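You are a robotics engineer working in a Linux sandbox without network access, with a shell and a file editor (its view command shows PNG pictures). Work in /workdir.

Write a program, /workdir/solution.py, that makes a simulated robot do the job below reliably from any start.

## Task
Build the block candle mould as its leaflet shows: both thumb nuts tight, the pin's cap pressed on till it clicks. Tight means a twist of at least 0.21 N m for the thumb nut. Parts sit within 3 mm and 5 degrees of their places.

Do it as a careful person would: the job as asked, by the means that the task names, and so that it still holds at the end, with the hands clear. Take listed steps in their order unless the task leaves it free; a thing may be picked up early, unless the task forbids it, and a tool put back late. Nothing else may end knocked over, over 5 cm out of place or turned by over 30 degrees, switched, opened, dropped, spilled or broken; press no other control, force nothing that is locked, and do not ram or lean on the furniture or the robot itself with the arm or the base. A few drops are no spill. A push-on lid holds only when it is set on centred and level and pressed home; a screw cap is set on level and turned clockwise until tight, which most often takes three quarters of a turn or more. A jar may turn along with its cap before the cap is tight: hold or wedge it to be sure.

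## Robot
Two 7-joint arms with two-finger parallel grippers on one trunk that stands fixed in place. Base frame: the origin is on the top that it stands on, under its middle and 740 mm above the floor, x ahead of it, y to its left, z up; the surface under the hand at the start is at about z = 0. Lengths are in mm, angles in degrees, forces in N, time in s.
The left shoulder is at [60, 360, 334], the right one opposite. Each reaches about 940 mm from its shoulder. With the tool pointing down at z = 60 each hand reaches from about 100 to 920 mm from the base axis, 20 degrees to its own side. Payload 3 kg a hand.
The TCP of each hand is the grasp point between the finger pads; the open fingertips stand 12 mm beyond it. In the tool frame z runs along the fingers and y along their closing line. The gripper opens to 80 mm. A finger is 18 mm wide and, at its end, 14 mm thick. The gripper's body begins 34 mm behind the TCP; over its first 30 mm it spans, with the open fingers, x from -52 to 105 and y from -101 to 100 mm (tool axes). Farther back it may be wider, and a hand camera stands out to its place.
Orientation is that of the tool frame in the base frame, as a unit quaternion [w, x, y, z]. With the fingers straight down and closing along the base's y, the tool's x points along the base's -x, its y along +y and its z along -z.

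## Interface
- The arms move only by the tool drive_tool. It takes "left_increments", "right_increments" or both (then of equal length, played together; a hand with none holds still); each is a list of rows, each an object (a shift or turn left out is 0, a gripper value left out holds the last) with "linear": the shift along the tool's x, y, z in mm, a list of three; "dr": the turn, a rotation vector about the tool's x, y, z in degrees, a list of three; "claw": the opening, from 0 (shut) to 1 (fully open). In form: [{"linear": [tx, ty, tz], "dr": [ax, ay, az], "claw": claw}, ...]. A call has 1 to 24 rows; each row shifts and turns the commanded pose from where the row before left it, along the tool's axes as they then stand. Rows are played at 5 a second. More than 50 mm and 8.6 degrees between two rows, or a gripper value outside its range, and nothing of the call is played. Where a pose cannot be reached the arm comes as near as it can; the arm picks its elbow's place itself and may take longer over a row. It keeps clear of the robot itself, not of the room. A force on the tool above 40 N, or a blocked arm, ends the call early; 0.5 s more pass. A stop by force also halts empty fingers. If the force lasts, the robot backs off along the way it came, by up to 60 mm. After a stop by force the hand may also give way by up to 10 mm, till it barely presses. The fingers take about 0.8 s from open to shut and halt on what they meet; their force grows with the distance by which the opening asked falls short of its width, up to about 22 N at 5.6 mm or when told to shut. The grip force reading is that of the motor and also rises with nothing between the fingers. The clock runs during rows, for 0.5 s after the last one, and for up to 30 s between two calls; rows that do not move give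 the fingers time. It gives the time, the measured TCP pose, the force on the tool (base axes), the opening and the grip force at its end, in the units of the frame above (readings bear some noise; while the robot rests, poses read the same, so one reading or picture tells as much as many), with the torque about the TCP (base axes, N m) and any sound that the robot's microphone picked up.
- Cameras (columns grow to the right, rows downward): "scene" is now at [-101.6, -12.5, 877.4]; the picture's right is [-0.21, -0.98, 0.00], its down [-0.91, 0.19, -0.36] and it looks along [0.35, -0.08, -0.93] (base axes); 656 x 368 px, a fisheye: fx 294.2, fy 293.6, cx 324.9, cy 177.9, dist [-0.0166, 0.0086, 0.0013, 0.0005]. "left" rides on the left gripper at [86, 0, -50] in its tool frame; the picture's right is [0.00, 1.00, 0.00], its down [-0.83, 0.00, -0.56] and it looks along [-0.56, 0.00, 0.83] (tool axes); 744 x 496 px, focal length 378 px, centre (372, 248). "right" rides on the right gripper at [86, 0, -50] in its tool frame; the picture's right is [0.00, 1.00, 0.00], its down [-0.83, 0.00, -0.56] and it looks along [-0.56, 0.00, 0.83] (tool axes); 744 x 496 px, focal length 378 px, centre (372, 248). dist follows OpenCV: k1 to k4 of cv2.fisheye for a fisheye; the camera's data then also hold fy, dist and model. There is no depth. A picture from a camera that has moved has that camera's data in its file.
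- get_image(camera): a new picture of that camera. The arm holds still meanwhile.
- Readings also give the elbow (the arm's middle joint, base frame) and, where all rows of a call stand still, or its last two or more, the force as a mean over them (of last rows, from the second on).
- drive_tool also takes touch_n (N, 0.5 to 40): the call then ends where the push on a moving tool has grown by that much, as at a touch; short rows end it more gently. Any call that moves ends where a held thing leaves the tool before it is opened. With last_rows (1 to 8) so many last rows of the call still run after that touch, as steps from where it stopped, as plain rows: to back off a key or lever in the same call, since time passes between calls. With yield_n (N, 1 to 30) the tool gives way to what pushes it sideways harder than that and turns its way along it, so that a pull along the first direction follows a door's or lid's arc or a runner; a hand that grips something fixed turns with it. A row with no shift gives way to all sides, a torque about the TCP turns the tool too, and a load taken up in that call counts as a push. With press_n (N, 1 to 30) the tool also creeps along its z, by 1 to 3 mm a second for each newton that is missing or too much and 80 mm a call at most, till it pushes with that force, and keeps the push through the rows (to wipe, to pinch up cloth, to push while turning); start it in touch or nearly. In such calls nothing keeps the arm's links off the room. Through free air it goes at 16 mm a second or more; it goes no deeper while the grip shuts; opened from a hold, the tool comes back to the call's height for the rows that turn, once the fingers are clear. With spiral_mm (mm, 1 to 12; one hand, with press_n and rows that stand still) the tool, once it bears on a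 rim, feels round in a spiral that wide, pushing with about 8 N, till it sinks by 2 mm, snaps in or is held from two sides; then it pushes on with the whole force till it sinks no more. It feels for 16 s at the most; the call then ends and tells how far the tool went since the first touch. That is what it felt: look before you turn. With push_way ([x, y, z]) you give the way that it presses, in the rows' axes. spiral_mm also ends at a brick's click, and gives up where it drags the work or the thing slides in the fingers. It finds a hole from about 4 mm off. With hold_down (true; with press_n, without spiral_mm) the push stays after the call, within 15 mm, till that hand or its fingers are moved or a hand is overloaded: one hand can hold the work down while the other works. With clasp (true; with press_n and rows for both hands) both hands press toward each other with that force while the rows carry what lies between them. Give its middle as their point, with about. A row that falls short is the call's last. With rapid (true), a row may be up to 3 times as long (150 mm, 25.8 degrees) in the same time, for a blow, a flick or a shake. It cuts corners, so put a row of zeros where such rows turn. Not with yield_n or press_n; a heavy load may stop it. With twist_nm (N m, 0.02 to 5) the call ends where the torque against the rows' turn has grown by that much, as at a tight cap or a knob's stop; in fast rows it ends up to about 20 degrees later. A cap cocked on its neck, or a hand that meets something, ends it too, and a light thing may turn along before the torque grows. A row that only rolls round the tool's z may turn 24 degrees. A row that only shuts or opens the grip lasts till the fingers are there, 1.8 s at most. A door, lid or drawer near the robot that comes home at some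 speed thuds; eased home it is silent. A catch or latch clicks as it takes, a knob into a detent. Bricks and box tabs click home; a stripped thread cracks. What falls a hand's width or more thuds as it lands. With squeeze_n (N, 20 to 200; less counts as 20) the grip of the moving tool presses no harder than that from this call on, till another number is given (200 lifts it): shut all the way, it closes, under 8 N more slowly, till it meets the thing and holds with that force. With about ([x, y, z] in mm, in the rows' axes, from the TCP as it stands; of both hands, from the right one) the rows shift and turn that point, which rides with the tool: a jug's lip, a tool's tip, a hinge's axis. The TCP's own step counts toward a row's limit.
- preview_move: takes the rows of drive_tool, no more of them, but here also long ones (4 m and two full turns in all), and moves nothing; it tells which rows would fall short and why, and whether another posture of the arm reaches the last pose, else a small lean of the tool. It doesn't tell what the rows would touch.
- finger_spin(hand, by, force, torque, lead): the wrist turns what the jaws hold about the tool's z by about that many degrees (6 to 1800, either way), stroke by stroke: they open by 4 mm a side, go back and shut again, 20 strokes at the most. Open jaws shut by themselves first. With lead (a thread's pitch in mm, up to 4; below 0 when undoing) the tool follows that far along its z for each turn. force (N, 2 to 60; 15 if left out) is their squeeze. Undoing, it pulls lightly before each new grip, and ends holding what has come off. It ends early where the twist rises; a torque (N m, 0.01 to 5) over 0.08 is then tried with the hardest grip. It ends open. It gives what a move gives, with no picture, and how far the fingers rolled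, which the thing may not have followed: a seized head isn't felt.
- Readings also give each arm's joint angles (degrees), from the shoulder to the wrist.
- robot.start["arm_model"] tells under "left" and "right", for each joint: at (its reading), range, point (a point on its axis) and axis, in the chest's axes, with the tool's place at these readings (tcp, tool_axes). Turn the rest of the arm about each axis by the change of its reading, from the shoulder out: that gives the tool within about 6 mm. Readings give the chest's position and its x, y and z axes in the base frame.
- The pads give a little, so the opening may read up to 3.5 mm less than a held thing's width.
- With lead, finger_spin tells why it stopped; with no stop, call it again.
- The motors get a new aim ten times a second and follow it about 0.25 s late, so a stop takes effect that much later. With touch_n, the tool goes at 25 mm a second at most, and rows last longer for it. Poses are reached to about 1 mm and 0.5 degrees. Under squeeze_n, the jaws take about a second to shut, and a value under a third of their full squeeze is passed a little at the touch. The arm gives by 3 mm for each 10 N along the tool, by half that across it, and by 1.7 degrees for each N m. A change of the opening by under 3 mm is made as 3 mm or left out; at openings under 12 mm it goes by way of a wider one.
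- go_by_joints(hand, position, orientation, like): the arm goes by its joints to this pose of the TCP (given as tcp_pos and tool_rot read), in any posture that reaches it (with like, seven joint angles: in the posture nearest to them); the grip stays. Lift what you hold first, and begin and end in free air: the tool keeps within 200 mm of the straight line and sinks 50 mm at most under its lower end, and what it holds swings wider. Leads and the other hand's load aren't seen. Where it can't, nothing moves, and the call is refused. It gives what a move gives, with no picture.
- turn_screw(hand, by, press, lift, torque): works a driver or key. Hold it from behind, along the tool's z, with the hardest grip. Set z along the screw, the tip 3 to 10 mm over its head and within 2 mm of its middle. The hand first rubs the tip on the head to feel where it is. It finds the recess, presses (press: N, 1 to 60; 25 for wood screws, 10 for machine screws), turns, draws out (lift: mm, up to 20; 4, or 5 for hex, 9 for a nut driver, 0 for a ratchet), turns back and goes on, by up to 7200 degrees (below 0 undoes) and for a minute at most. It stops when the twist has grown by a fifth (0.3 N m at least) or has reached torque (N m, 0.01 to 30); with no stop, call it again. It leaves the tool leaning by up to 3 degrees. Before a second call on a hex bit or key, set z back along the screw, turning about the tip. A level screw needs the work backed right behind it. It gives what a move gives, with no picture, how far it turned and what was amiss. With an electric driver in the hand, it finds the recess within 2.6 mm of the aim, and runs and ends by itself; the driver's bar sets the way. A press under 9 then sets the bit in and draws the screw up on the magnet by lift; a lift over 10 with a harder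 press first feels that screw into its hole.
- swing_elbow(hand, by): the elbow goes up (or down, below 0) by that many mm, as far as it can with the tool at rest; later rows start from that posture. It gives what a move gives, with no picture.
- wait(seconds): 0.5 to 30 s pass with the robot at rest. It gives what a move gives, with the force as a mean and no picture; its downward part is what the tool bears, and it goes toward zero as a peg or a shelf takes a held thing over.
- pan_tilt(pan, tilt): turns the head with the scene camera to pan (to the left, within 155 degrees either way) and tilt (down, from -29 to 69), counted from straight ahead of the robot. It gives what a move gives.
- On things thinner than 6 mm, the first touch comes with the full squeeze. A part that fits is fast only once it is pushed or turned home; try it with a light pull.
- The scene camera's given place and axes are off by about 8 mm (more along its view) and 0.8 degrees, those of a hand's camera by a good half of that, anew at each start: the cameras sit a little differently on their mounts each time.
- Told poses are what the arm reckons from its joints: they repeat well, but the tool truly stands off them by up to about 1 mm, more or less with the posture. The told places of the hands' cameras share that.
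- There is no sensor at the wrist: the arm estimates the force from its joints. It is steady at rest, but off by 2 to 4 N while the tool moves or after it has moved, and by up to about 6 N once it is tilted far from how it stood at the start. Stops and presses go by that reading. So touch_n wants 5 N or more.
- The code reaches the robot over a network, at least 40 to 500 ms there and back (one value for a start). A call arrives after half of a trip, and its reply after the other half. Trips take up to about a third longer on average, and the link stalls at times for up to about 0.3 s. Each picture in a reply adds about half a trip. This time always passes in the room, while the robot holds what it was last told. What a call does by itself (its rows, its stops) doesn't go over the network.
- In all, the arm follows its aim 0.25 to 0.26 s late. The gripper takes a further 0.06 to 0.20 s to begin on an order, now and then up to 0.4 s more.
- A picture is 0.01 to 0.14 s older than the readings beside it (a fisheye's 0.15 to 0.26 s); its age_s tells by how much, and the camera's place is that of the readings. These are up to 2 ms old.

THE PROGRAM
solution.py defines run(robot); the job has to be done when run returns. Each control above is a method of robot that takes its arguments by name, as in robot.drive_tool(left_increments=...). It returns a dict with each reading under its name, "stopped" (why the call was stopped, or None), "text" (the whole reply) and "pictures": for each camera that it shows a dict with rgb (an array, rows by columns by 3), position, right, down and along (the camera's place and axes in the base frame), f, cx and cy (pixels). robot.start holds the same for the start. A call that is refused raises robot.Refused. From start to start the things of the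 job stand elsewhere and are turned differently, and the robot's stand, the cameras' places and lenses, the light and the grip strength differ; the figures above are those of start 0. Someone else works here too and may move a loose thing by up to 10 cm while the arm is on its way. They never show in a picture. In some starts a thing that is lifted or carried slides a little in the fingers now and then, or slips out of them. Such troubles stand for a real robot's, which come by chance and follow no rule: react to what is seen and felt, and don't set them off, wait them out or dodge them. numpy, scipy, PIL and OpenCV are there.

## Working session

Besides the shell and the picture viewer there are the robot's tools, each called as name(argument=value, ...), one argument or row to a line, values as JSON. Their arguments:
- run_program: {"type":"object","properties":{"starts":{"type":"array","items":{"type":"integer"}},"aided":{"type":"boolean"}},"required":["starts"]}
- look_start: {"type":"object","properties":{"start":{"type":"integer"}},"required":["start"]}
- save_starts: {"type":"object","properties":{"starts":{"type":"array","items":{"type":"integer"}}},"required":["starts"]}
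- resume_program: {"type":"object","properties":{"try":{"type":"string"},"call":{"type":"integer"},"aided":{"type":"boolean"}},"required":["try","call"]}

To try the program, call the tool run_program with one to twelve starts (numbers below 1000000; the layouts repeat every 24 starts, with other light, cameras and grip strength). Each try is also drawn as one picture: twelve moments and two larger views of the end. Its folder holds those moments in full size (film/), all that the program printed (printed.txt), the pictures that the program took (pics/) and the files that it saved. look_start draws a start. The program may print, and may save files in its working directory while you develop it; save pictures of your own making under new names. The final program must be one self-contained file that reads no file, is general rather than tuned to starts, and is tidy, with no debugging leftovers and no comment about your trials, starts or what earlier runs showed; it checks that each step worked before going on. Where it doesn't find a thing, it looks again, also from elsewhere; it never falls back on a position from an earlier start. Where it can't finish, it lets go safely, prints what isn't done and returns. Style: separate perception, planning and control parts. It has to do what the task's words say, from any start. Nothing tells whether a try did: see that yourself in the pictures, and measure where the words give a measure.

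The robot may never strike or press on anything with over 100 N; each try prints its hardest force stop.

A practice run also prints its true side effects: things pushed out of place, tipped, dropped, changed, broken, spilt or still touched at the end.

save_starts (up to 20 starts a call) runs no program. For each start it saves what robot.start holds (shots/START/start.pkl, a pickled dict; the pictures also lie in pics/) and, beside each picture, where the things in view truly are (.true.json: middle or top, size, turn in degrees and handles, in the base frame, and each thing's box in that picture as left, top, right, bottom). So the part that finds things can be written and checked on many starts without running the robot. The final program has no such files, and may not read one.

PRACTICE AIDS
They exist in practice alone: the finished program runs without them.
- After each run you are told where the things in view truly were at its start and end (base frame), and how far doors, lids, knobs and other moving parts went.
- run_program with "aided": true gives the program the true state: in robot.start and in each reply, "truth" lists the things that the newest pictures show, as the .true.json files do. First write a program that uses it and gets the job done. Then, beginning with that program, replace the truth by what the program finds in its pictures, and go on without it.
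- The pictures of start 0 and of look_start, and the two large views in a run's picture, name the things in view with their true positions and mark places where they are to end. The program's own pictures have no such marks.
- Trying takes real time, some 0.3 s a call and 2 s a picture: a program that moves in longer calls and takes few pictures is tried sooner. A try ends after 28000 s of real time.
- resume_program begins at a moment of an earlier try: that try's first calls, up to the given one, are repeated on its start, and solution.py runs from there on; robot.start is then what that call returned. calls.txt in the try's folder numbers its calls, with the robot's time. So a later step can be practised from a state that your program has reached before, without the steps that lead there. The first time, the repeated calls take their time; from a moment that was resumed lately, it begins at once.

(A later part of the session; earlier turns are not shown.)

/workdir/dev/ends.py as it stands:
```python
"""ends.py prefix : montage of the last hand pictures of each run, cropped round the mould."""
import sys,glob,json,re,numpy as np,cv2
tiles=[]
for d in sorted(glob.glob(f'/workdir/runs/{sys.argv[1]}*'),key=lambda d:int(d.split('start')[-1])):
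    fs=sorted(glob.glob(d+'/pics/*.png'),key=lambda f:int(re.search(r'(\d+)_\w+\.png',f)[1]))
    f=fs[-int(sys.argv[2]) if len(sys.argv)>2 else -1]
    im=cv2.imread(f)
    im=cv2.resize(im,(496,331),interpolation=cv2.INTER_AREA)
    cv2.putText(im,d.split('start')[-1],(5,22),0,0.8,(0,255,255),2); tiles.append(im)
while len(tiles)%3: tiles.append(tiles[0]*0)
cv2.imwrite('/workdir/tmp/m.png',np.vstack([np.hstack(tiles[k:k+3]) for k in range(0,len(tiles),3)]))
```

run_program(
  starts=[144,145,146,147,148,149,150,151,152,153,154,155],
  aided=false,
)

```text
start 144: the program ran to its end; ended at 2104 s after 1003 calls; force stops 2, the hardest at 40 N; side effects: none; picture: runs/064_start144/film.png
truly, at the start (base frame, mm): mould base middle [145.0, -137.0, 69.0], turned -6.0 degrees; mould pad middle [361.0, -83.0, 7.0], turned 97.0 degrees; corner post middle [461.0, 119.0, 55.0], turned -88.0 degrees; corner post middle [462.0, 69.0, 55.0], turned -88.0 degrees; corner post middle [411.0, 117.0, 55.0], turned -88.0 degrees; corner post middle [412.0, 67.0, 55.0], turned -88.0 degrees; fluted mould wall middle [362.0, 90.0, 48.0], turned -88.0 degrees; fluted mould wall middle [324.0, 89.0, 48.0], turned -88.0 degrees; smooth mould wall middle [286.0, 87.0, 48.0], turned -88.0 degrees; smooth mould wall middle [248.0, 86.0, 48.0], turned -88.0 degrees; top frame middle [395.0, -331.0, 17.0], turned -77.0 degrees; centring bar middle [310.0, -351.0, 16.0], turned -77.0 degrees; thumb nut middle [325.0, -185.0, 7.0], turned 170.0 degrees; light switch rocker middle [785.0, -300.0, 453.0], turned to 7.0 degrees (shut -7.0, open 7.0); mould leaflet middle [634.0, -180.0, 133.0], turned -88.0 degrees; frame rest middle [370.0, -337.0, 6.0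], turned -77.0 degrees
truly, at the end (base frame, mm): mould base middle [184.0, -127.0, 69.0], turned -11.0 degrees; mould pad middle [184.0, -126.0, 24.0], turned 169.0 degrees; wick pin middle [185.0, -127.0, 85.0], turned 12.0 degrees; corner post middle [156.0, -85.0, 57.0], turned -101.0 degrees; corner post middle [142.0, -155.0, 57.0], turned -101.0 degrees; corner post middle [213.0, -168.0, 57.0], turned -101.0 degrees; corner post middle [226.0, -98.0, 57.0], turned 79.0 degrees; fluted mould wall middle [219.0, -133.0, 64.0], turned -101.0 degrees; fluted mould wall middle [149.0, -120.0, 64.0], turned -101.0 degrees; smooth mould wall middle [177.0, -162.0, 64.0], turned 169.0 degrees; top frame middle [184.0, -126.0, 112.0], turned -11.0 degrees; centring bar middle [184.0, -127.0, 121.0], turned -11.0 degrees; thumb nut middle [261.0, -141.0, 132.0], turned 178.0 degrees; thumb nut middle [107.0, -112.0, 132.0], turned -87.0 degrees; pin cap middle [185.0, -127.0, 144.0], turned -94.0 degrees
truly, parts that move: light switch rocker turns from -7 (shut) to 7 (open) degrees: 7 at the start, 7 to 7 on the way, 7 at the end
The mould is built.

start 145: the program ran to its end; ended at 2009 s after 964 calls; force stops 0; side effects: none; picture: runs/064_start145/film.png
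truly, at the start (base frame, mm): mould base middle [382.0, -413.0, 69.0], turned -43.0 degrees; wick pin middle [378.0, -266.0, 64.0], turned 88.0 degrees; corner post middle [407.0, -165.0, 55.0], turned -92.0 degrees; corner post middle [405.0, -215.0, 55.0], turned -92.0 degrees; corner post middle [357.0, -163.0, 55.0], turned -92.0 degrees; corner post middle [355.0, -213.0, 55.0], turned -92.0 degrees; fluted mould wall middle [306.0, -186.0, 48.0], turned -92.0 degrees; fluted mould wall middle [268.0, -184.0, 48.0], turned -92.0 degrees; smooth mould wall middle [230.0, -183.0, 48.0], turned -92.0 degrees; smooth mould wall middle [192.0, -181.0, 48.0], turned -92.0 degrees; top frame middle [410.0, -628.0, 17.0], turned -88.0 degrees; centring bar middle [322.0, -631.0, 16.0], turned -88.0 degrees; frame rest middle [384.0, -629.0, 6.0], turned -88.0 degrees; mould leaflet middle [630.0, -443.0, 133.0], turned -87.0 degrees; white interlocking candle middle [405.0, -52.0, 17.0], turned -85.0 degrees; puzzle leaflet middle [604.0, 190.0, 133.0], turned -90.0 degrees
truly, at the end (base frame, mm): mould base middle [382.0, -414.0, 69.0], turned -43.0 degrees; mould pad middle [383.0, -414.0, 24.0], turned 47.0 degrees; wick pin middle [383.0, -414.0, 85.0], turned 48.0 degrees; corner post middle [433.0, -413.0, 57.0], turned -43.0 degrees; corner post middle [380.0, -363.0, 57.0], turned 136.0 degrees; corner post middle [383.0, -465.0, 57.0], turned 137.0 degrees; corner post middle [331.0, -416.0, 57.0], turned 137.0 degrees; fluted mould wall middle [355.0, -390.0, 64.0], turned -133.0 degrees; fluted mould wall middle [408.0, -439.0, 64.0], turned -133.0 degrees; smooth mould wall middle [406.0, -388.0, 64.0], turned -43.0 degrees; smooth mould wall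 middle [357.0, -440.0, 64.0], turned -44.0 degrees; top frame middle [382.0, -415.0, 112.0], turned -43.0 degrees; centring bar middle [381.0, -414.0, 121.0], turned -43.0 degrees; thumb nut middle [439.0, -468.0, 132.0], turned -10.0 degrees; thumb nut middle [325.0, -361.0, 132.0], turned -97.0 degrees; pin cap middle [383.0, -414.0, 144.0], turned -16.0 degrees
truly, parts that move: light switch rocker turns from -7 (shut) to 7 (open) degrees: 7 at the start, 7 to 7 on the way, 7 at the end
Trouble: the grip on a nut was 25 mm wide and pushed with 22 N.
Trouble: the cap is held up at the mouth of its place.
The mould is built.

start 146: the program ran to its end; ended at 2047 s after 1056 calls; force stops 0; side effects: none; picture: runs/064_start146/film.png
truly, at the start (base frame, mm): mould base middle [385.0, -112.0, 69.0], turned 91.0 degrees; mould pad middle [167.0, -217.0, 7.0], turned -82.0 degrees; wick pin middle [439.0, 48.0, 64.0], turned 95.0 degrees; corner post middle [456.0, 151.0, 55.0], turned -85.0 degrees; corner post middle [460.0, 102.0, 55.0], turned -85.0 degrees; corner post middle [406.0, 147.0, 55.0], turned -85.0 degrees; corner post middle [410.0, 98.0, 55.0], turned -85.0 degrees; fluted mould wall middle [359.0, 119.0, 48.0], turned -85.0 degrees; fluted mould wall middle [321.0, 116.0, 48.0], turned -85.0 degrees; smooth mould wall middle [283.0, 113.0, 48.0], turned -85.0 degrees; smooth mould wall middle [245.0, 110.0, 48.0], turned -85.0 degrees; top frame middle [393.0, -332.0, 17.0], turned -80.0 degrees; centring bar middle [306.0, -347.0, 16.0], turned -80.0 degrees; thumb nut middle [156.0, -146.0, 7.0], turned -146.0 degrees; thumb nut middle [284.0, -118.0, 7.0], turned -96.0 degrees; frame rest middle [367.0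, -336.0, 6.0], turned -80.0 degrees
truly, at the end (base frame, mm): mould base middle [385.0, -112.0, 69.0], turned 92.0 degrees; mould pad middle [385.0, -112.0, 24.0], turned -88.0 degrees; wick pin middle [385.0, -113.0, 85.0], turned 160.0 degrees; corner post middle [348.0, -77.0, 57.0], turned 1.0 degrees; corner post middle [350.0, -149.0, 57.0], turned 92.0 degrees; corner post middle [422.0, -147.0, 57.0], turned -179.0 degrees; corner post middle [420.0, -75.0, 57.0], turned -178.0 degrees; fluted mould wall middle [384.0, -76.0, 64.0], turned 2.0 degrees; smooth mould wall middle [421.0, -111.0, 64.0], turned 91.0 degrees; smooth mould wall middle [348.0, -113.0, 64.0], turned -88.0 degrees; top frame middle [385.0, -113.0, 112.0], turned 91.0 degrees; centring bar middle [386.0, -113.0, 121.0], turned 92.0 degrees; thumb nut middle [383.0, -34.0, 132.0], turned 120.0 degrees; thumb nut middle [387.0, -190.0, 132.0], turned 101.0 degrees; pin cap middle [385.0, -113.0, 144.0], turned 41.0 degrees
truly, parts that move: light switch rocker turns from -7 (shut) to 7 (open) degrees: 7 at the start, 7 to 7 on the way, 7 at the end
Trouble: the right hand was stopped: stopped in row 6 (right hand): the held thing left the tool; the commanded pose is now the measured one.
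The nut is no longer in the fingers.
The nut is found 12 mm from where it was thought to be, tilted by 0 degrees.
Trouble: the left arm was stopped: stopped (left hand): the held thing left the tool; the commanded pose is now the measured one.
The nut is no longer in the fingers.
The nut is found 38 mm from where it was thought to be, tilted by 179 degrees.
Trouble: the right hand was stopped: stopped in row 9 (right hand): the held thing left the tool; the commanded pose is now the measured one.
The nut is no longer in the fingers.
The nut is found 188 mm from where it was thought to be, tilted by 178 degrees.
The nut is found 4 mm from where it was thought to be, tilted by 90 degrees.
The mould is built.

start 147: the program ran to its end; ended at 1738 s after 948 calls; force stops 0; side effects: none; picture: runs/064_start147/film.png
truly, at the start (base frame, mm): mould base middle [359.0, -105.0, 69.0], turned 82.0 degrees; mould pad middle [137.0, -207.0, 7.0], turned 54.0 degrees; corner post middle [346.0, 166.0, 55.0], turned -96.0 degrees; corner post middle [340.0, 116.0, 55.0], turned -96.0 degrees; corner post middle [296.0, 171.0, 55.0], turned -96.0 degrees; corner post middle [291.0, 121.0, 55.0], turned -96.0 degrees; fluted mould wall middle [244.0, 152.0, 48.0], turned -96.0 degrees; fluted mould wall middle [206.0, 156.0, 48.0], turned -96.0 degrees; smooth mould wall middle [168.0, 159.0, 48.0], turned -96.0 degrees; smooth mould wall middle [130.0, 163.0, 48.0], turned -96.0 degrees; top frame middle [415.0, -348.0, 17.0], turned -95.0 degrees; centring bar middle [327.0, -341.0, 16.0], turned -95.0 degrees; thumb nut middle [263.0, -265.0, 7.0], turned -134.0 degrees; thumb nut middle [221.0, -59.0, 7.0], turned 48.0 degrees; mould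 leaflet middle [611.0, -39.0, 133.0], turned -95.0 degrees; light switch rocker middle [785.0, -250.0, 453.0], turned to 7.0 degrees (shut -7.0, open 7.0)
truly, at the end (base frame, mm): mould base middle [360.0, -104.0, 69.0], turned 81.0 degrees; mould pad middle [360.0, -104.0, 24.0], turned -9.0 degrees; wick pin middle [361.0, -105.0, 85.0], turned -121.0 degrees; corner post middle [330.0, -64.0, 57.0], turned 171.0 degrees; corner post middle [390.0, -146.0, 57.0], turned -98.0 degrees; corner post middle [319.0, -135.0, 57.0], turned 171.0 degrees; corner post middle [401.0, -74.0, 57.0], turned -9.0 degrees; fluted mould wall middle [365.0, -68.0, 64.0], turned -8.0 degrees; fluted mould wall middle [354.0, -140.0, 64.0], turned 171.0 degrees; smooth mould wall middle [396.0, -111.0, 64.0], turned 81.0 degrees; smooth mould wall middle [325.0, -100.0, 64.0], turned 81.0 degrees; top frame middle [361.0, -105.0, 112.0], turned -99.0 degrees; centring bar middle [361.0, -104.0, 121.0], turned -99.0 degrees; thumb nut middle [372.0, -27.0, 132.0], turned 3.0 degrees; thumb nut middle [348.0, -181.0, 132.0], turned -156.0 degrees
truly, parts that move: light switch rocker turns from -7 (shut) to 7 (open) degrees: 7 at the start, 7 to 7 on the way, 7 at the end
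Trouble: the cap is not seen where it should be.
The cap is found 65 mm from where it was thought to be, tilted by 0 degrees.
The mould is built.

start 148: the program ran to its end; ended at 2282 s after 1074 calls; force stops 0; side effects: none; picture: runs/064_start148/film.png
truly, at the start (base frame, mm): mould base middle [322.0, -411.0, 69.0], turned -100.0 degrees; mould pad middle [451.0, -461.0, 7.0], turned 171.0 degrees; wick pin middle [365.0, -249.0, 64.0], turned 95.0 degrees; corner post middle [381.0, -146.0, 55.0], turned -85.0 degrees; corner post middle [385.0, -195.0, 55.0], turned -85.0 degrees; corner post middle [331.0, -150.0, 55.0], turned -85.0 degrees; corner post middle [335.0, -200.0, 55.0], turned -85.0 degrees; fluted mould wall middle [284.0, -179.0, 48.0], turned -85.0 degrees; fluted mould wall middle [246.0, -182.0, 48.0], turned -85.0 degrees; smooth mould wall middle [208.0, -185.0, 48.0], turned -85.0 degrees; smooth mould wall middle [170.0, -188.0, 48.0], turned -85.0 degrees; top frame middle [402.0, -636.0, 17.0], turned -84.0 degrees; centring bar middle [315.0, -646.0, 16.0], turned -84.0 degrees; white interlocking candle middle [405.0, -52.0, 17.0], turned -85.0 degrees; brown interlocking candle middle [405.0, 40.0, 17.0], turned -96.0 degrees; puzzle leaflet middle [604.0, 190.0, 133.0], turned -90.0 degrees
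truly, at the end (base frame, mm): mould base middle [361.0, -425.0, 69.0], turned -100.0 degrees; mould pad middle [360.0, -425.0, 24.0], turned -10.0 degrees; wick pin middle [360.0, -426.0, 85.0], turned -70.0 degrees; corner post middle [389.0, -467.0, 57.0], turned -100.0 degrees; corner post middle [402.0, -396.0, 57.0], turned 79.0 degrees; corner post middle [319.0, -453.0, 57.0], turned 170.0 degrees; corner post middle [332.0, -383.0, 57.0], turned -10.0 degrees; fluted mould wall middle [367.0, -389.0, 64.0], turned 170.0 degrees; fluted mould wall middle [355.0, -460.0, 64.0], turned 170.0 degrees; smooth mould wall middle [395.0, -432.0, 64.0], turned -101.0 degrees; smooth mould wall middle [325.0, -419.0, 64.0], turned -100.0 degrees; top frame middle [360.0, -425.0, 112.0], turned -100.0 degrees; centring bar middle [360.0, -425.0, 121.0], turned -100.0 degrees; thumb nut middle [347.0, -502.0, 132.0], turned 128.0 degrees; thumb nut middle [375.0, -348.0, 132.0], turned -69.0 degrees; pin cap middle [360.0, -426.0, 144.0], turned 169.0 degrees
truly, parts that move: light switch rocker turns from -7 (shut) to 7 (open) degrees: 7 at the start, 7 to 7 on the way, 7 at the end
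Trouble: the right hand was stopped: stopped in row 5 (right hand): the held thing left the tool; the commanded pose is now the measured one.
The pad is no longer in the fingers.
The cap is found 2 mm from where it was thought to be, tilted by 0 degrees.
The pad is found 14 mm from where it was thought to be, tilted by 1 degrees.
Trouble: the right hand was stopped: stopped in row 5 (right hand): the held thing left the tool; the commanded pose is now the measured one.
The fluted wall is no longer in the fingers.
The fluted wall is found 4 mm from where it was thought to be, tilted by 7 degrees.
The mould is built.

start 149: the program ran to its end; ended at 1807 s after 952 calls; force stops 0; side effects: none; picture: runs/064_start149/film.png
truly, at the start (base frame, mm): mould base middle [320.0, -207.0, 69.0], turned -90.0 degrees; mould pad middle [131.0, -193.0, 7.0], turned -129.0 degrees; corner post middle [372.0, 62.0, 55.0], turned -93.0 degrees; corner post middle [369.0, 12.0, 55.0], turned -93.0 degrees; corner post middle [322.0, 65.0, 55.0], turned -93.0 degrees; corner post middle [319.0, 15.0, 55.0], turned -93.0 degrees; fluted mould wall middle [271.0, 43.0, 48.0], turned -93.0 degrees; fluted mould wall middle [233.0, 45.0, 48.0], turned -93.0 degrees; smooth mould wall middle [195.0, 47.0, 48.0], turned -93.0 degrees; smooth mould wall middle [157.0, 49.0, 48.0], turned -93.0 degrees; top frame middle [396.0, -432.0, 17.0], turned -100.0 degrees; centring bar middle [309.0, -417.0, 16.0], turned -100.0 degrees; thumb nut middle [466.0, -193.0, 7.0], turned 5.0 degrees; mould leaflet middle [624.0, -208.0, 133.0], turned -93.0 degrees; frame rest middle [370.0, -428.0, 6.0], turned -100.0 degrees; white interlocking candle middle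 [405.0, 148.0, 17.0], turned -85.0 degrees
truly, at the end (base frame, mm): mould base middle [318.0, -207.0, 69.0], turned -89.0 degrees; mould pad middle [318.0, -207.0, 24.0], turned -179.0 degrees; wick pin middle [319.0, -207.0, 85.0], turned 161.0 degrees; corner post middle [281.0, -171.0, 57.0], turned -90.0 degrees; corner post middle [355.0, -242.0, 57.0], turned -178.0 degrees; corner post middle [353.0, -170.0, 57.0], turned 1.0 degrees; corner post middle [283.0, -244.0, 57.0], turned -178.0 degrees; fluted mould wall middle [317.0, -171.0, 64.0], turned -179.0 degrees; smooth mould wall middle [354.0, -206.0, 64.0], turned -89.0 degrees; smooth mould wall middle [282.0, -207.0, 64.0], turned -89.0 degrees; top frame middle [319.0, -208.0, 112.0], turned -89.0 degrees; centring bar middle [319.0, -206.0, 121.0], turned 91.0 degrees; thumb nut middle [317.0, -129.0, 132.0], turned -78.0 degrees; thumb nut middle [320.0, -285.0, 132.0], turned -31.0 degrees; pin cap middle [319.0, -207.0, 144.0], turned -9.0 degrees
truly, parts that move: light switch rocker turns from -7 (shut) to 7 (open) degrees: 7 at the start, 7 to 7 on the way, 7 at the end
Trouble: the nut is not seen where it should be.
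The nut is found 69 mm from where it was thought to be, tilted by 0 degrees.
The mould is built.

start 150: the program ran to its end; ended at 1745 s after 953 calls; force stops 0; side effects: none; picture: runs/064_start150/film.png
truly, at the start (base frame, mm): mould base middle [367.0, -116.0, 69.0], turned -3.0 degrees; mould pad middle [178.0, -76.0, 7.0], turned -122.0 degrees; corner post middle [334.0, 170.0, 55.0], turned -72.0 degrees; corner post middle [350.0, 122.0, 55.0], turned -72.0 degrees; corner post middle [287.0, 154.0, 55.0], turned -72.0 degrees; corner post middle [302.0, 107.0, 55.0], turned -72.0 degrees; fluted mould wall middle [247.0, 115.0, 48.0], turned -72.0 degrees; fluted mould wall middle [211.0, 104.0, 48.0], turned -72.0 degrees; smooth mould wall middle [174.0, 92.0, 48.0], turned -72.0 degrees; smooth mould wall middle [138.0, 80.0, 48.0], turned -72.0 degrees; top frame middle [425.0, -327.0, 17.0], turned -86.0 degrees; centring bar middle [337.0, -334.0, 16.0], turned -86.0 degrees; thumb nut middle [238.0, -241.0, 7.0], turned -111.0 degrees; thumb nut middle [248.0, -346.0, 7.0], turned -96.0 degrees; mould leaflet middle [604.0, -55.0, 133.0], turned -86.0 degrees; white interlocking candle middle [405.0, 248.0, 17.0], turned -85.0 degrees
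truly, at the end (base frame, mm): mould base middle [367.0, -116.0, 69.0], turned -3.0 degrees; mould pad middle [367.0, -116.0, 24.0], turned -93.0 degrees; wick pin middle [367.0, -115.0, 85.0], turned -71.0 degrees; corner post middle [333.0, -79.0, 57.0], turned -93.0 degrees; corner post middle [405.0, -82.0, 57.0], turned 177.0 degrees; corner post middle [329.0, -150.0, 57.0], turned 177.0 degrees; fluted mould wall middle [331.0, -114.0, 64.0], turned -93.0 degrees; fluted mould wall middle [403.0, -117.0, 64.0], turned 87.0 degrees; smooth mould wall middle [368.0, -80.0, 64.0], turned -3.0 degrees; top frame middle [367.0, -115.0, 112.0], turned 177.0 degrees; centring bar middle [366.0, -115.0, 121.0], turned -3.0 degrees; thumb nut middle [445.0, -120.0, 132.0], turned -124.0 degrees; thumb nut middle [289.0, -112.0, 132.0], turned 53.0 degrees; pin cap middle [367.0, -115.0, 144.0], turned -135.0 degrees
truly, parts that move: light switch rocker turns from -7 (shut) to 7 (open) degrees: 7 at the start, 7 to 7 on the way, 7 at the end
Trouble: the pin is not seen standing.
The pin is found 1 mm from where it was thought to be, tilted by 0 degrees.
Trouble: the right hand was stopped: stopped in row 6 (right hand): the held thing left the tool; the commanded pose is now the measured one.
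The bar is no longer in the fingers.
The bar is found 13 mm from where it was thought to be, tilted by 6 degrees.
The mould is built.

start 151: the program ran to its end; ended at 1774 s after 920 calls; force stops 0; side effects: none; picture: runs/064_start151/film.png
truly, at the start (base frame, mm): mould base middle [260.0, -130.0, 69.0], turned 27.0 degrees; mould pad middle [180.0, -280.0, 7.0], turned -99.0 degrees; corner post middle [319.0, 121.0, 55.0], turned -99.0 degrees; corner post middle [311.0, 72.0, 55.0], turned -99.0 degrees; corner post middle [270.0, 130.0, 55.0], turned -99.0 degrees; corner post middle [262.0, 80.0, 55.0], turned -99.0 degrees; fluted mould wall middle [217.0, 113.0, 48.0], turned -99.0 degrees; fluted mould wall middle [179.0, 119.0, 48.0], turned -99.0 degrees; smooth mould wall middle [142.0, 126.0, 48.0], turned -99.0 degrees; smooth mould wall middle [104.0, 132.0, 48.0], turned -99.0 degrees; top frame middle [371.0, -338.0, 17.0], turned -91.0 degrees; centring bar middle [283.0, -337.0, 16.0], turned -91.0 degrees; thumb nut middle [236.0, -364.0, 7.0], turned -170.0 degrees; pin cap middle [410.0, -28.0, 8.0], turned 84.0 degrees; mould leaflet middle [584.0, -124.0, 133.0], turned -87.0 degrees; frame rest middle [345.0, -338.0, 6.0], turned -91.0 degrees
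truly, at the end (base frame, mm): mould base middle [260.0, -129.0, 69.0], turned 27.0 degrees; mould pad middle [260.0, -129.0, 24.0], turned -153.0 degrees; wick pin middle [261.0, -129.0, 85.0], turned -148.0 degrees; corner post middle [244.0, -177.0, 57.0], turned -153.0 degrees; corner post middle [275.0, -81.0, 57.0], turned -63.0 degrees; corner post middle [211.0, -114.0, 57.0], turned -63.0 degrees; fluted mould wall middle [292.0, -113.0, 64.0], turned -63.0 degrees; fluted mould wall middle [228.0, -146.0, 64.0], turned -63.0 degrees; smooth mould wall middle [276.0, -161.0, 64.0], turned 27.0 degrees; smooth mould wall middle [244.0, -97.0, 64.0], turned -153.0 degrees; top frame middle [259.0, -129.0, 112.0], turned 27.0 degrees; centring bar middle [259.0, -129.0, 121.0], turned -153.0 degrees; thumb nut middle [190.0, -165.0, 132.0], turned -145.0 degrees; thumb nut middle [329.0, -94.0, 132.0], turned 93.0 degrees
truly, parts that move: light switch rocker turns from -7 (shut) to 7 (open) degrees: 7 at the start, 7 to 7 on the way, 7 at the end
The mould is built.

start 152: the program ran to its end; ended at 1789 s after 899 calls; force stops 0; side effects: none; picture: runs/064_start152/film.png
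truly, at the start (base frame, mm): mould base middle [279.0, -117.0, 69.0], turned -89.0 degrees; mould pad middle [111.0, -124.0, 7.0], turned 29.0 degrees; corner post middle [331.0, 136.0, 55.0], turned -101.0 degrees; corner post middle [322.0, 87.0, 55.0], turned -101.0 degrees; corner post middle [282.0, 145.0, 55.0], turned -101.0 degrees; corner post middle [273.0, 96.0, 55.0], turned -101.0 degrees; fluted mould wall middle [228.0, 130.0, 48.0], turned -101.0 degrees; fluted mould wall middle [191.0, 137.0, 48.0], turned -101.0 degrees; smooth mould wall middle [153.0, 144.0, 48.0], turned -101.0 degrees; smooth mould wall middle [116.0, 151.0, 48.0], turned -101.0 degrees; top frame middle [369.0, -345.0, 17.0], turned -97.0 degrees; centring bar middle [281.0, -335.0, 16.0], turned -97.0 degrees; thumb nut middle [397.0, -75.0, 7.0], turned -115.0 degrees; thumb nut middle [158.0, -198.0, 7.0], turned 145.0 degrees; pin cap middle [415.0, -166.0, 8.0], turned -178.0 degrees; mould leaflet middle [559.0, -64.0, 133.0], turned -86.0 degrees
truly, at the end (base frame, mm): mould base middle [278.0, -117.0, 69.0], turned -88.0 degrees; mould pad middle [279.0, -116.0, 24.0], turned 1.0 degrees; wick pin middle [278.0, -116.0, 85.0], turned 53.0 degrees; corner post middle [243.0, -154.0, 57.0], turned -177.0 degrees; corner post middle [241.0, -82.0, 57.0], turned 2.0 degrees; corner post middle [313.0, -79.0, 57.0], turned -178.0 degrees; corner post middle [315.0, -151.0, 57.0], turned -179.0 degrees; fluted mould wall middle [278.0, -81.0, 64.0], turned -179.0 degrees; smooth mould wall middle [314.0, -116.0, 64.0], turned -88.0 degrees; smooth mould wall middle [242.0, -117.0, 64.0], turned -88.0 degrees; top frame middle [279.0, -116.0, 112.0], turned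 -88.0 degrees; centring bar middle [279.0, -117.0, 121.0], turned 92.0 degrees; thumb nut middle [281.0, -195.0, 132.0], turned -88.0 degrees; thumb nut middle [276.0, -39.0, 132.0], turned 24.0 degrees
truly, parts that move: light switch rocker turns from -7 (shut) to 7 (open) degrees: 7 at the start, 7 to 7 on the way, 7 at the end
Trouble: the left arm would fall short on its way down.
The mould is built.

start 153: the program ran to its end; ended at 2233 s after 1079 calls; force stops 0; side effects: none; picture: runs/064_start153/film.png
truly, at the start (base frame, mm): mould base middle [401.0, -111.0, 69.0], turned -107.0 degrees; mould pad middle [226.0, -301.0, 7.0], turned -64.0 degrees; corner post middle [413.0, 160.0, 55.0], turned -94.0 degrees; corner post middle [410.0, 110.0, 55.0], turned -94.0 degrees; corner post middle [363.0, 163.0, 55.0], turned -94.0 degrees; corner post middle [360.0, 113.0, 55.0], turned -94.0 degrees; fluted mould wall middle [312.0, 141.0, 48.0], turned -94.0 degrees; fluted mould wall middle [274.0, 144.0, 48.0], turned -94.0 degrees; smooth mould wall middle [236.0, 146.0, 48.0], turned -94.0 degrees; smooth mould wall middle [198.0, 148.0, 48.0], turned -94.0 degrees; top frame middle [460.0, -346.0, 17.0], turned -94.0 degrees; centring bar middle [372.0, -340.0, 16.0], turned -94.0 degrees; thumb nut middle [203.0, -106.0, 7.0], turned 23.0 degrees; thumb nut middle [116.0, -229.0, 7.0], turned 43.0 degrees; frame rest middle [434.0, -344.0, 6.0], turned -94.0 degrees; white interlocking candle middle [405.0, 248.0, 17.0], turned -85.0 degrees
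truly, at the end (base frame, mm): mould base middle [404.0, -111.0, 69.0], turned -109.0 degrees; corner post middle [381.0, -65.0, 57.0], turned 70.0 degrees; corner post middle [357.0, -133.0, 57.0], turned 70.0 degrees; smooth mould wall middle [370.0, -99.0, 64.0], turned 71.0 degrees; smooth mould wall middle [438.0, -123.0, 64.0], turned 71.0 degrees; top frame middle [403.0, -111.0, 112.0], turned -109.0 degrees; centring bar middle [404.0, -112.0, 121.0], turned 71.0 degrees; thumb nut middle [378.0, -185.0, 132.0], turned 35.0 degrees; thumb nut middle [429.0, -37.0, 132.0], turned -55.0 degrees
truly, parts that move: light switch rocker turns from -7 (shut) to 7 (open) degrees: 7 at the start, 7 to 7 on the way, 7 at the end
Trouble: the pad is not seen where it should be.
The pad is found 54 mm from where it was thought to be, tilted by 0 degrees.
Trouble: the right hand was stopped: stopped in row 6 (right hand): the held thing left the tool; the commanded pose is now the measured one.
The pin is no longer in the fingers.
The pin is found 2 mm from where it was thought to be, tilted by 0 degrees.
Trouble: the frame is not seen where it should be.
The frame is found 1 mm from where it was thought to be, tilted by 0 degrees.
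Trouble: the right hand fell short of its aim.
Trouble: the right hand fell short of its aim.
Trouble: the left hand was stopped: stopped in row 6 (left hand): the held thing left the tool; the commanded pose is now the measured one.
The nut is no longer in the fingers.
The nut is found 1 mm from where it was thought to be, tilted by 0 degrees.
The mould is built.

start 154: the program ran to its end; ended at 1692 s after 929 calls; force stops 0; side effects: none; picture: runs/064_start154/film.png
truly, at the start (base frame, mm): mould base middle [364.0, -397.0, 69.0], turned -143.0 degrees; mould pad middle [178.0, -341.0, 7.0], turned -86.0 degrees; wick pin middle [430.0, -246.0, 64.0], turned 91.0 degrees; corner post middle [453.0, -144.0, 55.0], turned -89.0 degrees; corner post middle [454.0, -194.0, 55.0], turned -89.0 degrees; corner post middle [403.0, -145.0, 55.0], turned -89.0 degrees; corner post middle [404.0, -194.0, 55.0], turned -89.0 degrees; fluted mould wall middle [354.0, -170.0, 48.0], turned -89.0 degrees; fluted mould wall middle [316.0, -171.0, 48.0], turned -89.0 degrees; smooth mould wall middle [278.0, -171.0, 48.0], turned -89.0 degrees; smooth mould wall middle [240.0, -172.0, 48.0], turned -89.0 degrees; top frame middle [301.0, -641.0, 17.0], turned -90.0 degrees; thumb nut middle [450.0, -581.0, 7.0], turned -155.0 degrees; puzzle leaflet middle [604.0, 190.0, 133.0], turned -90.0 degrees; mould leaflet middle [636.0, -467.0, 133.0], turned -89.0 degrees; white interlocking candle middle [405.0, -52.0, 17.0], turned -85.0 degrees
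truly, at the end (base frame, mm): mould base middle [364.0, -397.0, 69.0], turned -144.0 degrees; corner post middle [356.0, -447.0, 57.0], turned -53.0 degrees; corner post middle [414.0, -404.0, 57.0], turned 127.0 degrees; corner post middle [371.0, -346.0, 57.0], turned 37.0 degrees; corner post middle [313.0, -389.0, 57.0], turned -145.0 degrees; fluted mould wall middle [393.0, -376.0, 64.0], turned 127.0 degrees; fluted mould wall middle [335.0, -419.0, 64.0], turned -53.0 degrees; smooth mould wall middle [386.0, -425.0, 64.0], turned -144.0 degrees; smooth mould wall middle [342.0, -368.0, 64.0], turned 37.0 degrees; top frame middle [364.0, -397.0, 112.0], turned 37.0 degrees; centring bar middle [364.0, -397.0, 121.0], turned -144.0 degrees; thumb nut middle [301.0, -443.0, 132.0], turned 162.0 degrees; thumb nut middle [426.0, -350.0, 132.0], turned 30.0 degrees; pin cap middle [364.0, -397.0, 144.0], turned -54.0 degrees
truly, parts that move: light switch rocker turns from -7 (shut) to 7 (open) degrees: 7 at the start, 7 to 7 on the way, 7 at the end
Trouble: the left hand was stopped: stopped in row 9 (left hand): the held thing left the tool; the commanded pose is now the measured one.
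The smooth wall is no longer in the fingers.
The smooth wall is found 38 mm from where it was thought to be, tilted by 106 degrees.
The mould is built.

start 155: the program ran to its end; ended at 1835 s after 892 calls; force stops 0; side effects: none; picture: runs/064_start155/film.png
truly, at the start (base frame, mm): mould base middle [319.0, -158.0, 69.0], turned -88.0 degrees; mould pad middle [144.0, -197.0, 7.0], turned -25.0 degrees; corner post middle [351.0, 102.0, 55.0], turned -97.0 degrees; corner post middle [345.0, 52.0, 55.0], turned -97.0 degrees; corner post middle [301.0, 107.0, 55.0], turned -97.0 degrees; corner post middle [295.0, 58.0, 55.0], turned -97.0 degrees; fluted mould wall middle [249.0, 89.0, 48.0], turned -97.0 degrees; fluted mould wall middle [211.0, 93.0, 48.0], turned -97.0 degrees; smooth mould wall middle [173.0, 98.0, 48.0], turned -97.0 degrees; smooth mould wall middle [135.0, 102.0, 48.0], turned -97.0 degrees; top frame middle [427.0, -366.0, 17.0], turned -92.0 degrees; centring bar middle [339.0, -362.0, 16.0], turned -92.0 degrees; thumb nut middle [242.0, -384.0, 7.0], turned -107.0 degrees; thumb nut middle [207.0, -295.0, 7.0], turned 39.0 degrees; mould leaflet middle [600.0, -229.0, 133.0], turned -93.0 degrees; light switch rocker middle [785.0, -300.0, 453.0], turned to 7.0 degrees (shut -7.0, open 7.0)
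truly, at the end (base frame, mm): mould base middle [319.0, -157.0, 69.0], turned -88.0 degrees; mould pad middle [319.0, -158.0, 24.0], turned -88.0 degrees; wick pin middle [319.0, -158.0, 85.0], turned -103.0 degrees; corner post middle [353.0, -121.0, 57.0], turned -88.0 degrees; corner post middle [284.0, -195.0, 57.0], turned 2.0 degrees; corner post middle [282.0, -123.0, 57.0], turned -178.0 degrees; fluted mould wall middle [318.0, -122.0, 64.0], turned 2.0 degrees; smooth mould wall middle [355.0, -157.0, 64.0], turned 92.0 degrees; smooth mould wall middle [283.0, -159.0, 64.0], turned -88.0 degrees; top frame middle [319.0, -158.0, 112.0], turned -88.0 degrees; centring bar middle [319.0, -157.0, 121.0], turned 92.0 degrees; thumb nut middle [321.0, -235.0, 132.0], turned -53.0 degrees; thumb nut middle [316.0, -79.0, 132.0], turned -58.0 degrees; pin cap middle [319.0, -158.0, 144.0], turned 152.0 degrees
truly, parts that move: light switch rocker turns from -7 (shut) to 7 (open) degrees: 7 at the start, 7 to 7 on the way, 7 at the end
The mould is built.
```

```bash
cd /workdir && python3 dev/ends.py 064 1; cmp solution.py tmp/solution_064.py && cmp solution.py runs/064_start155/solution.py && echo same; grep -n -E "open\(['\"]|pickle|checkpoint|truth|# dev|imwrite|TODO|start ?[0-9]" solution.py | head; grep -n -E "^\s*(import|from) " solution.py; grep -n -i -E "trial run|earlier run|practice" solution.py; sed -n 1,16p solution.py; grep -c "left the tool" runs/064_*/printed.txt
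```

```text
same
6:import contextlib
7:import copy
8:import functools
9:import itertools
10:from collections import Counter
11:from dataclasses import dataclass, field
13:import cv2
14:import numpy as np
15:from scipy.optimize import least_squares
16:from scipy.spatial import cKDTree
17:from scipy.spatial.transform import Rotation
"""Builds the block candle mould as its leaflet shows.

The file has five parts: geometry, the kit, perception, planning and control, and then the job.
Lengths are in mm and angles in degrees; poses are 4 x 4 matrices in the robot's base frame.
"""
import contextlib
import copy
import functools
import itertools
from collections import Counter
from dataclasses import dataclass, field

import cv2
import numpy as np
from scipy.optimize import least_squares
from scipy.spatial import cKDTree
runs/064_start144/printed.txt:0
runs/064_start145/printed.txt:0
runs/064_start146/printed.txt:3
runs/064_start147/printed.txt:0
runs/064_start148/printed.txt:2
runs/064_start149/printed.txt:0
runs/064_start150/printed.txt:1
runs/064_start151/printed.txt:0
runs/064_start152/printed.txt:0
runs/064_start153/printed.txt:2
runs/064_start154/printed.txt:1
runs/064_start155/printed.txt:0
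```

View /workdir/tmp/m.png

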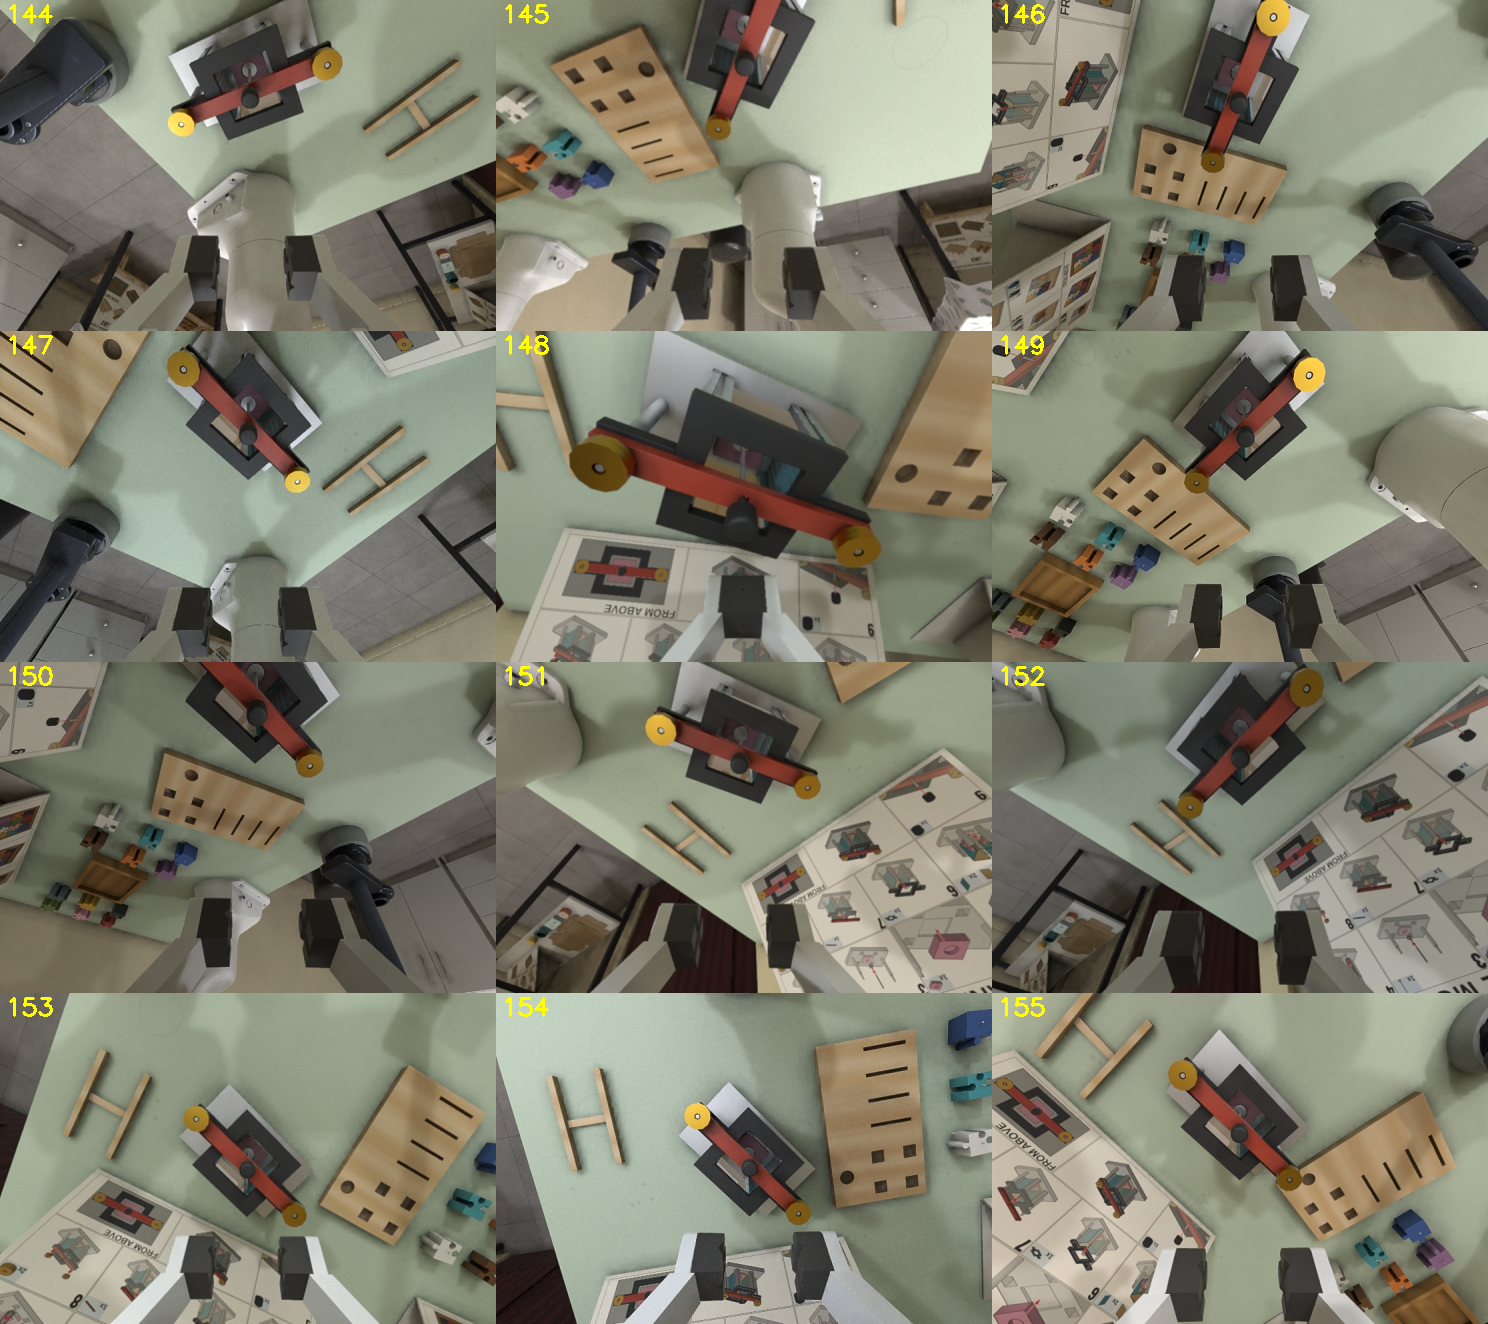

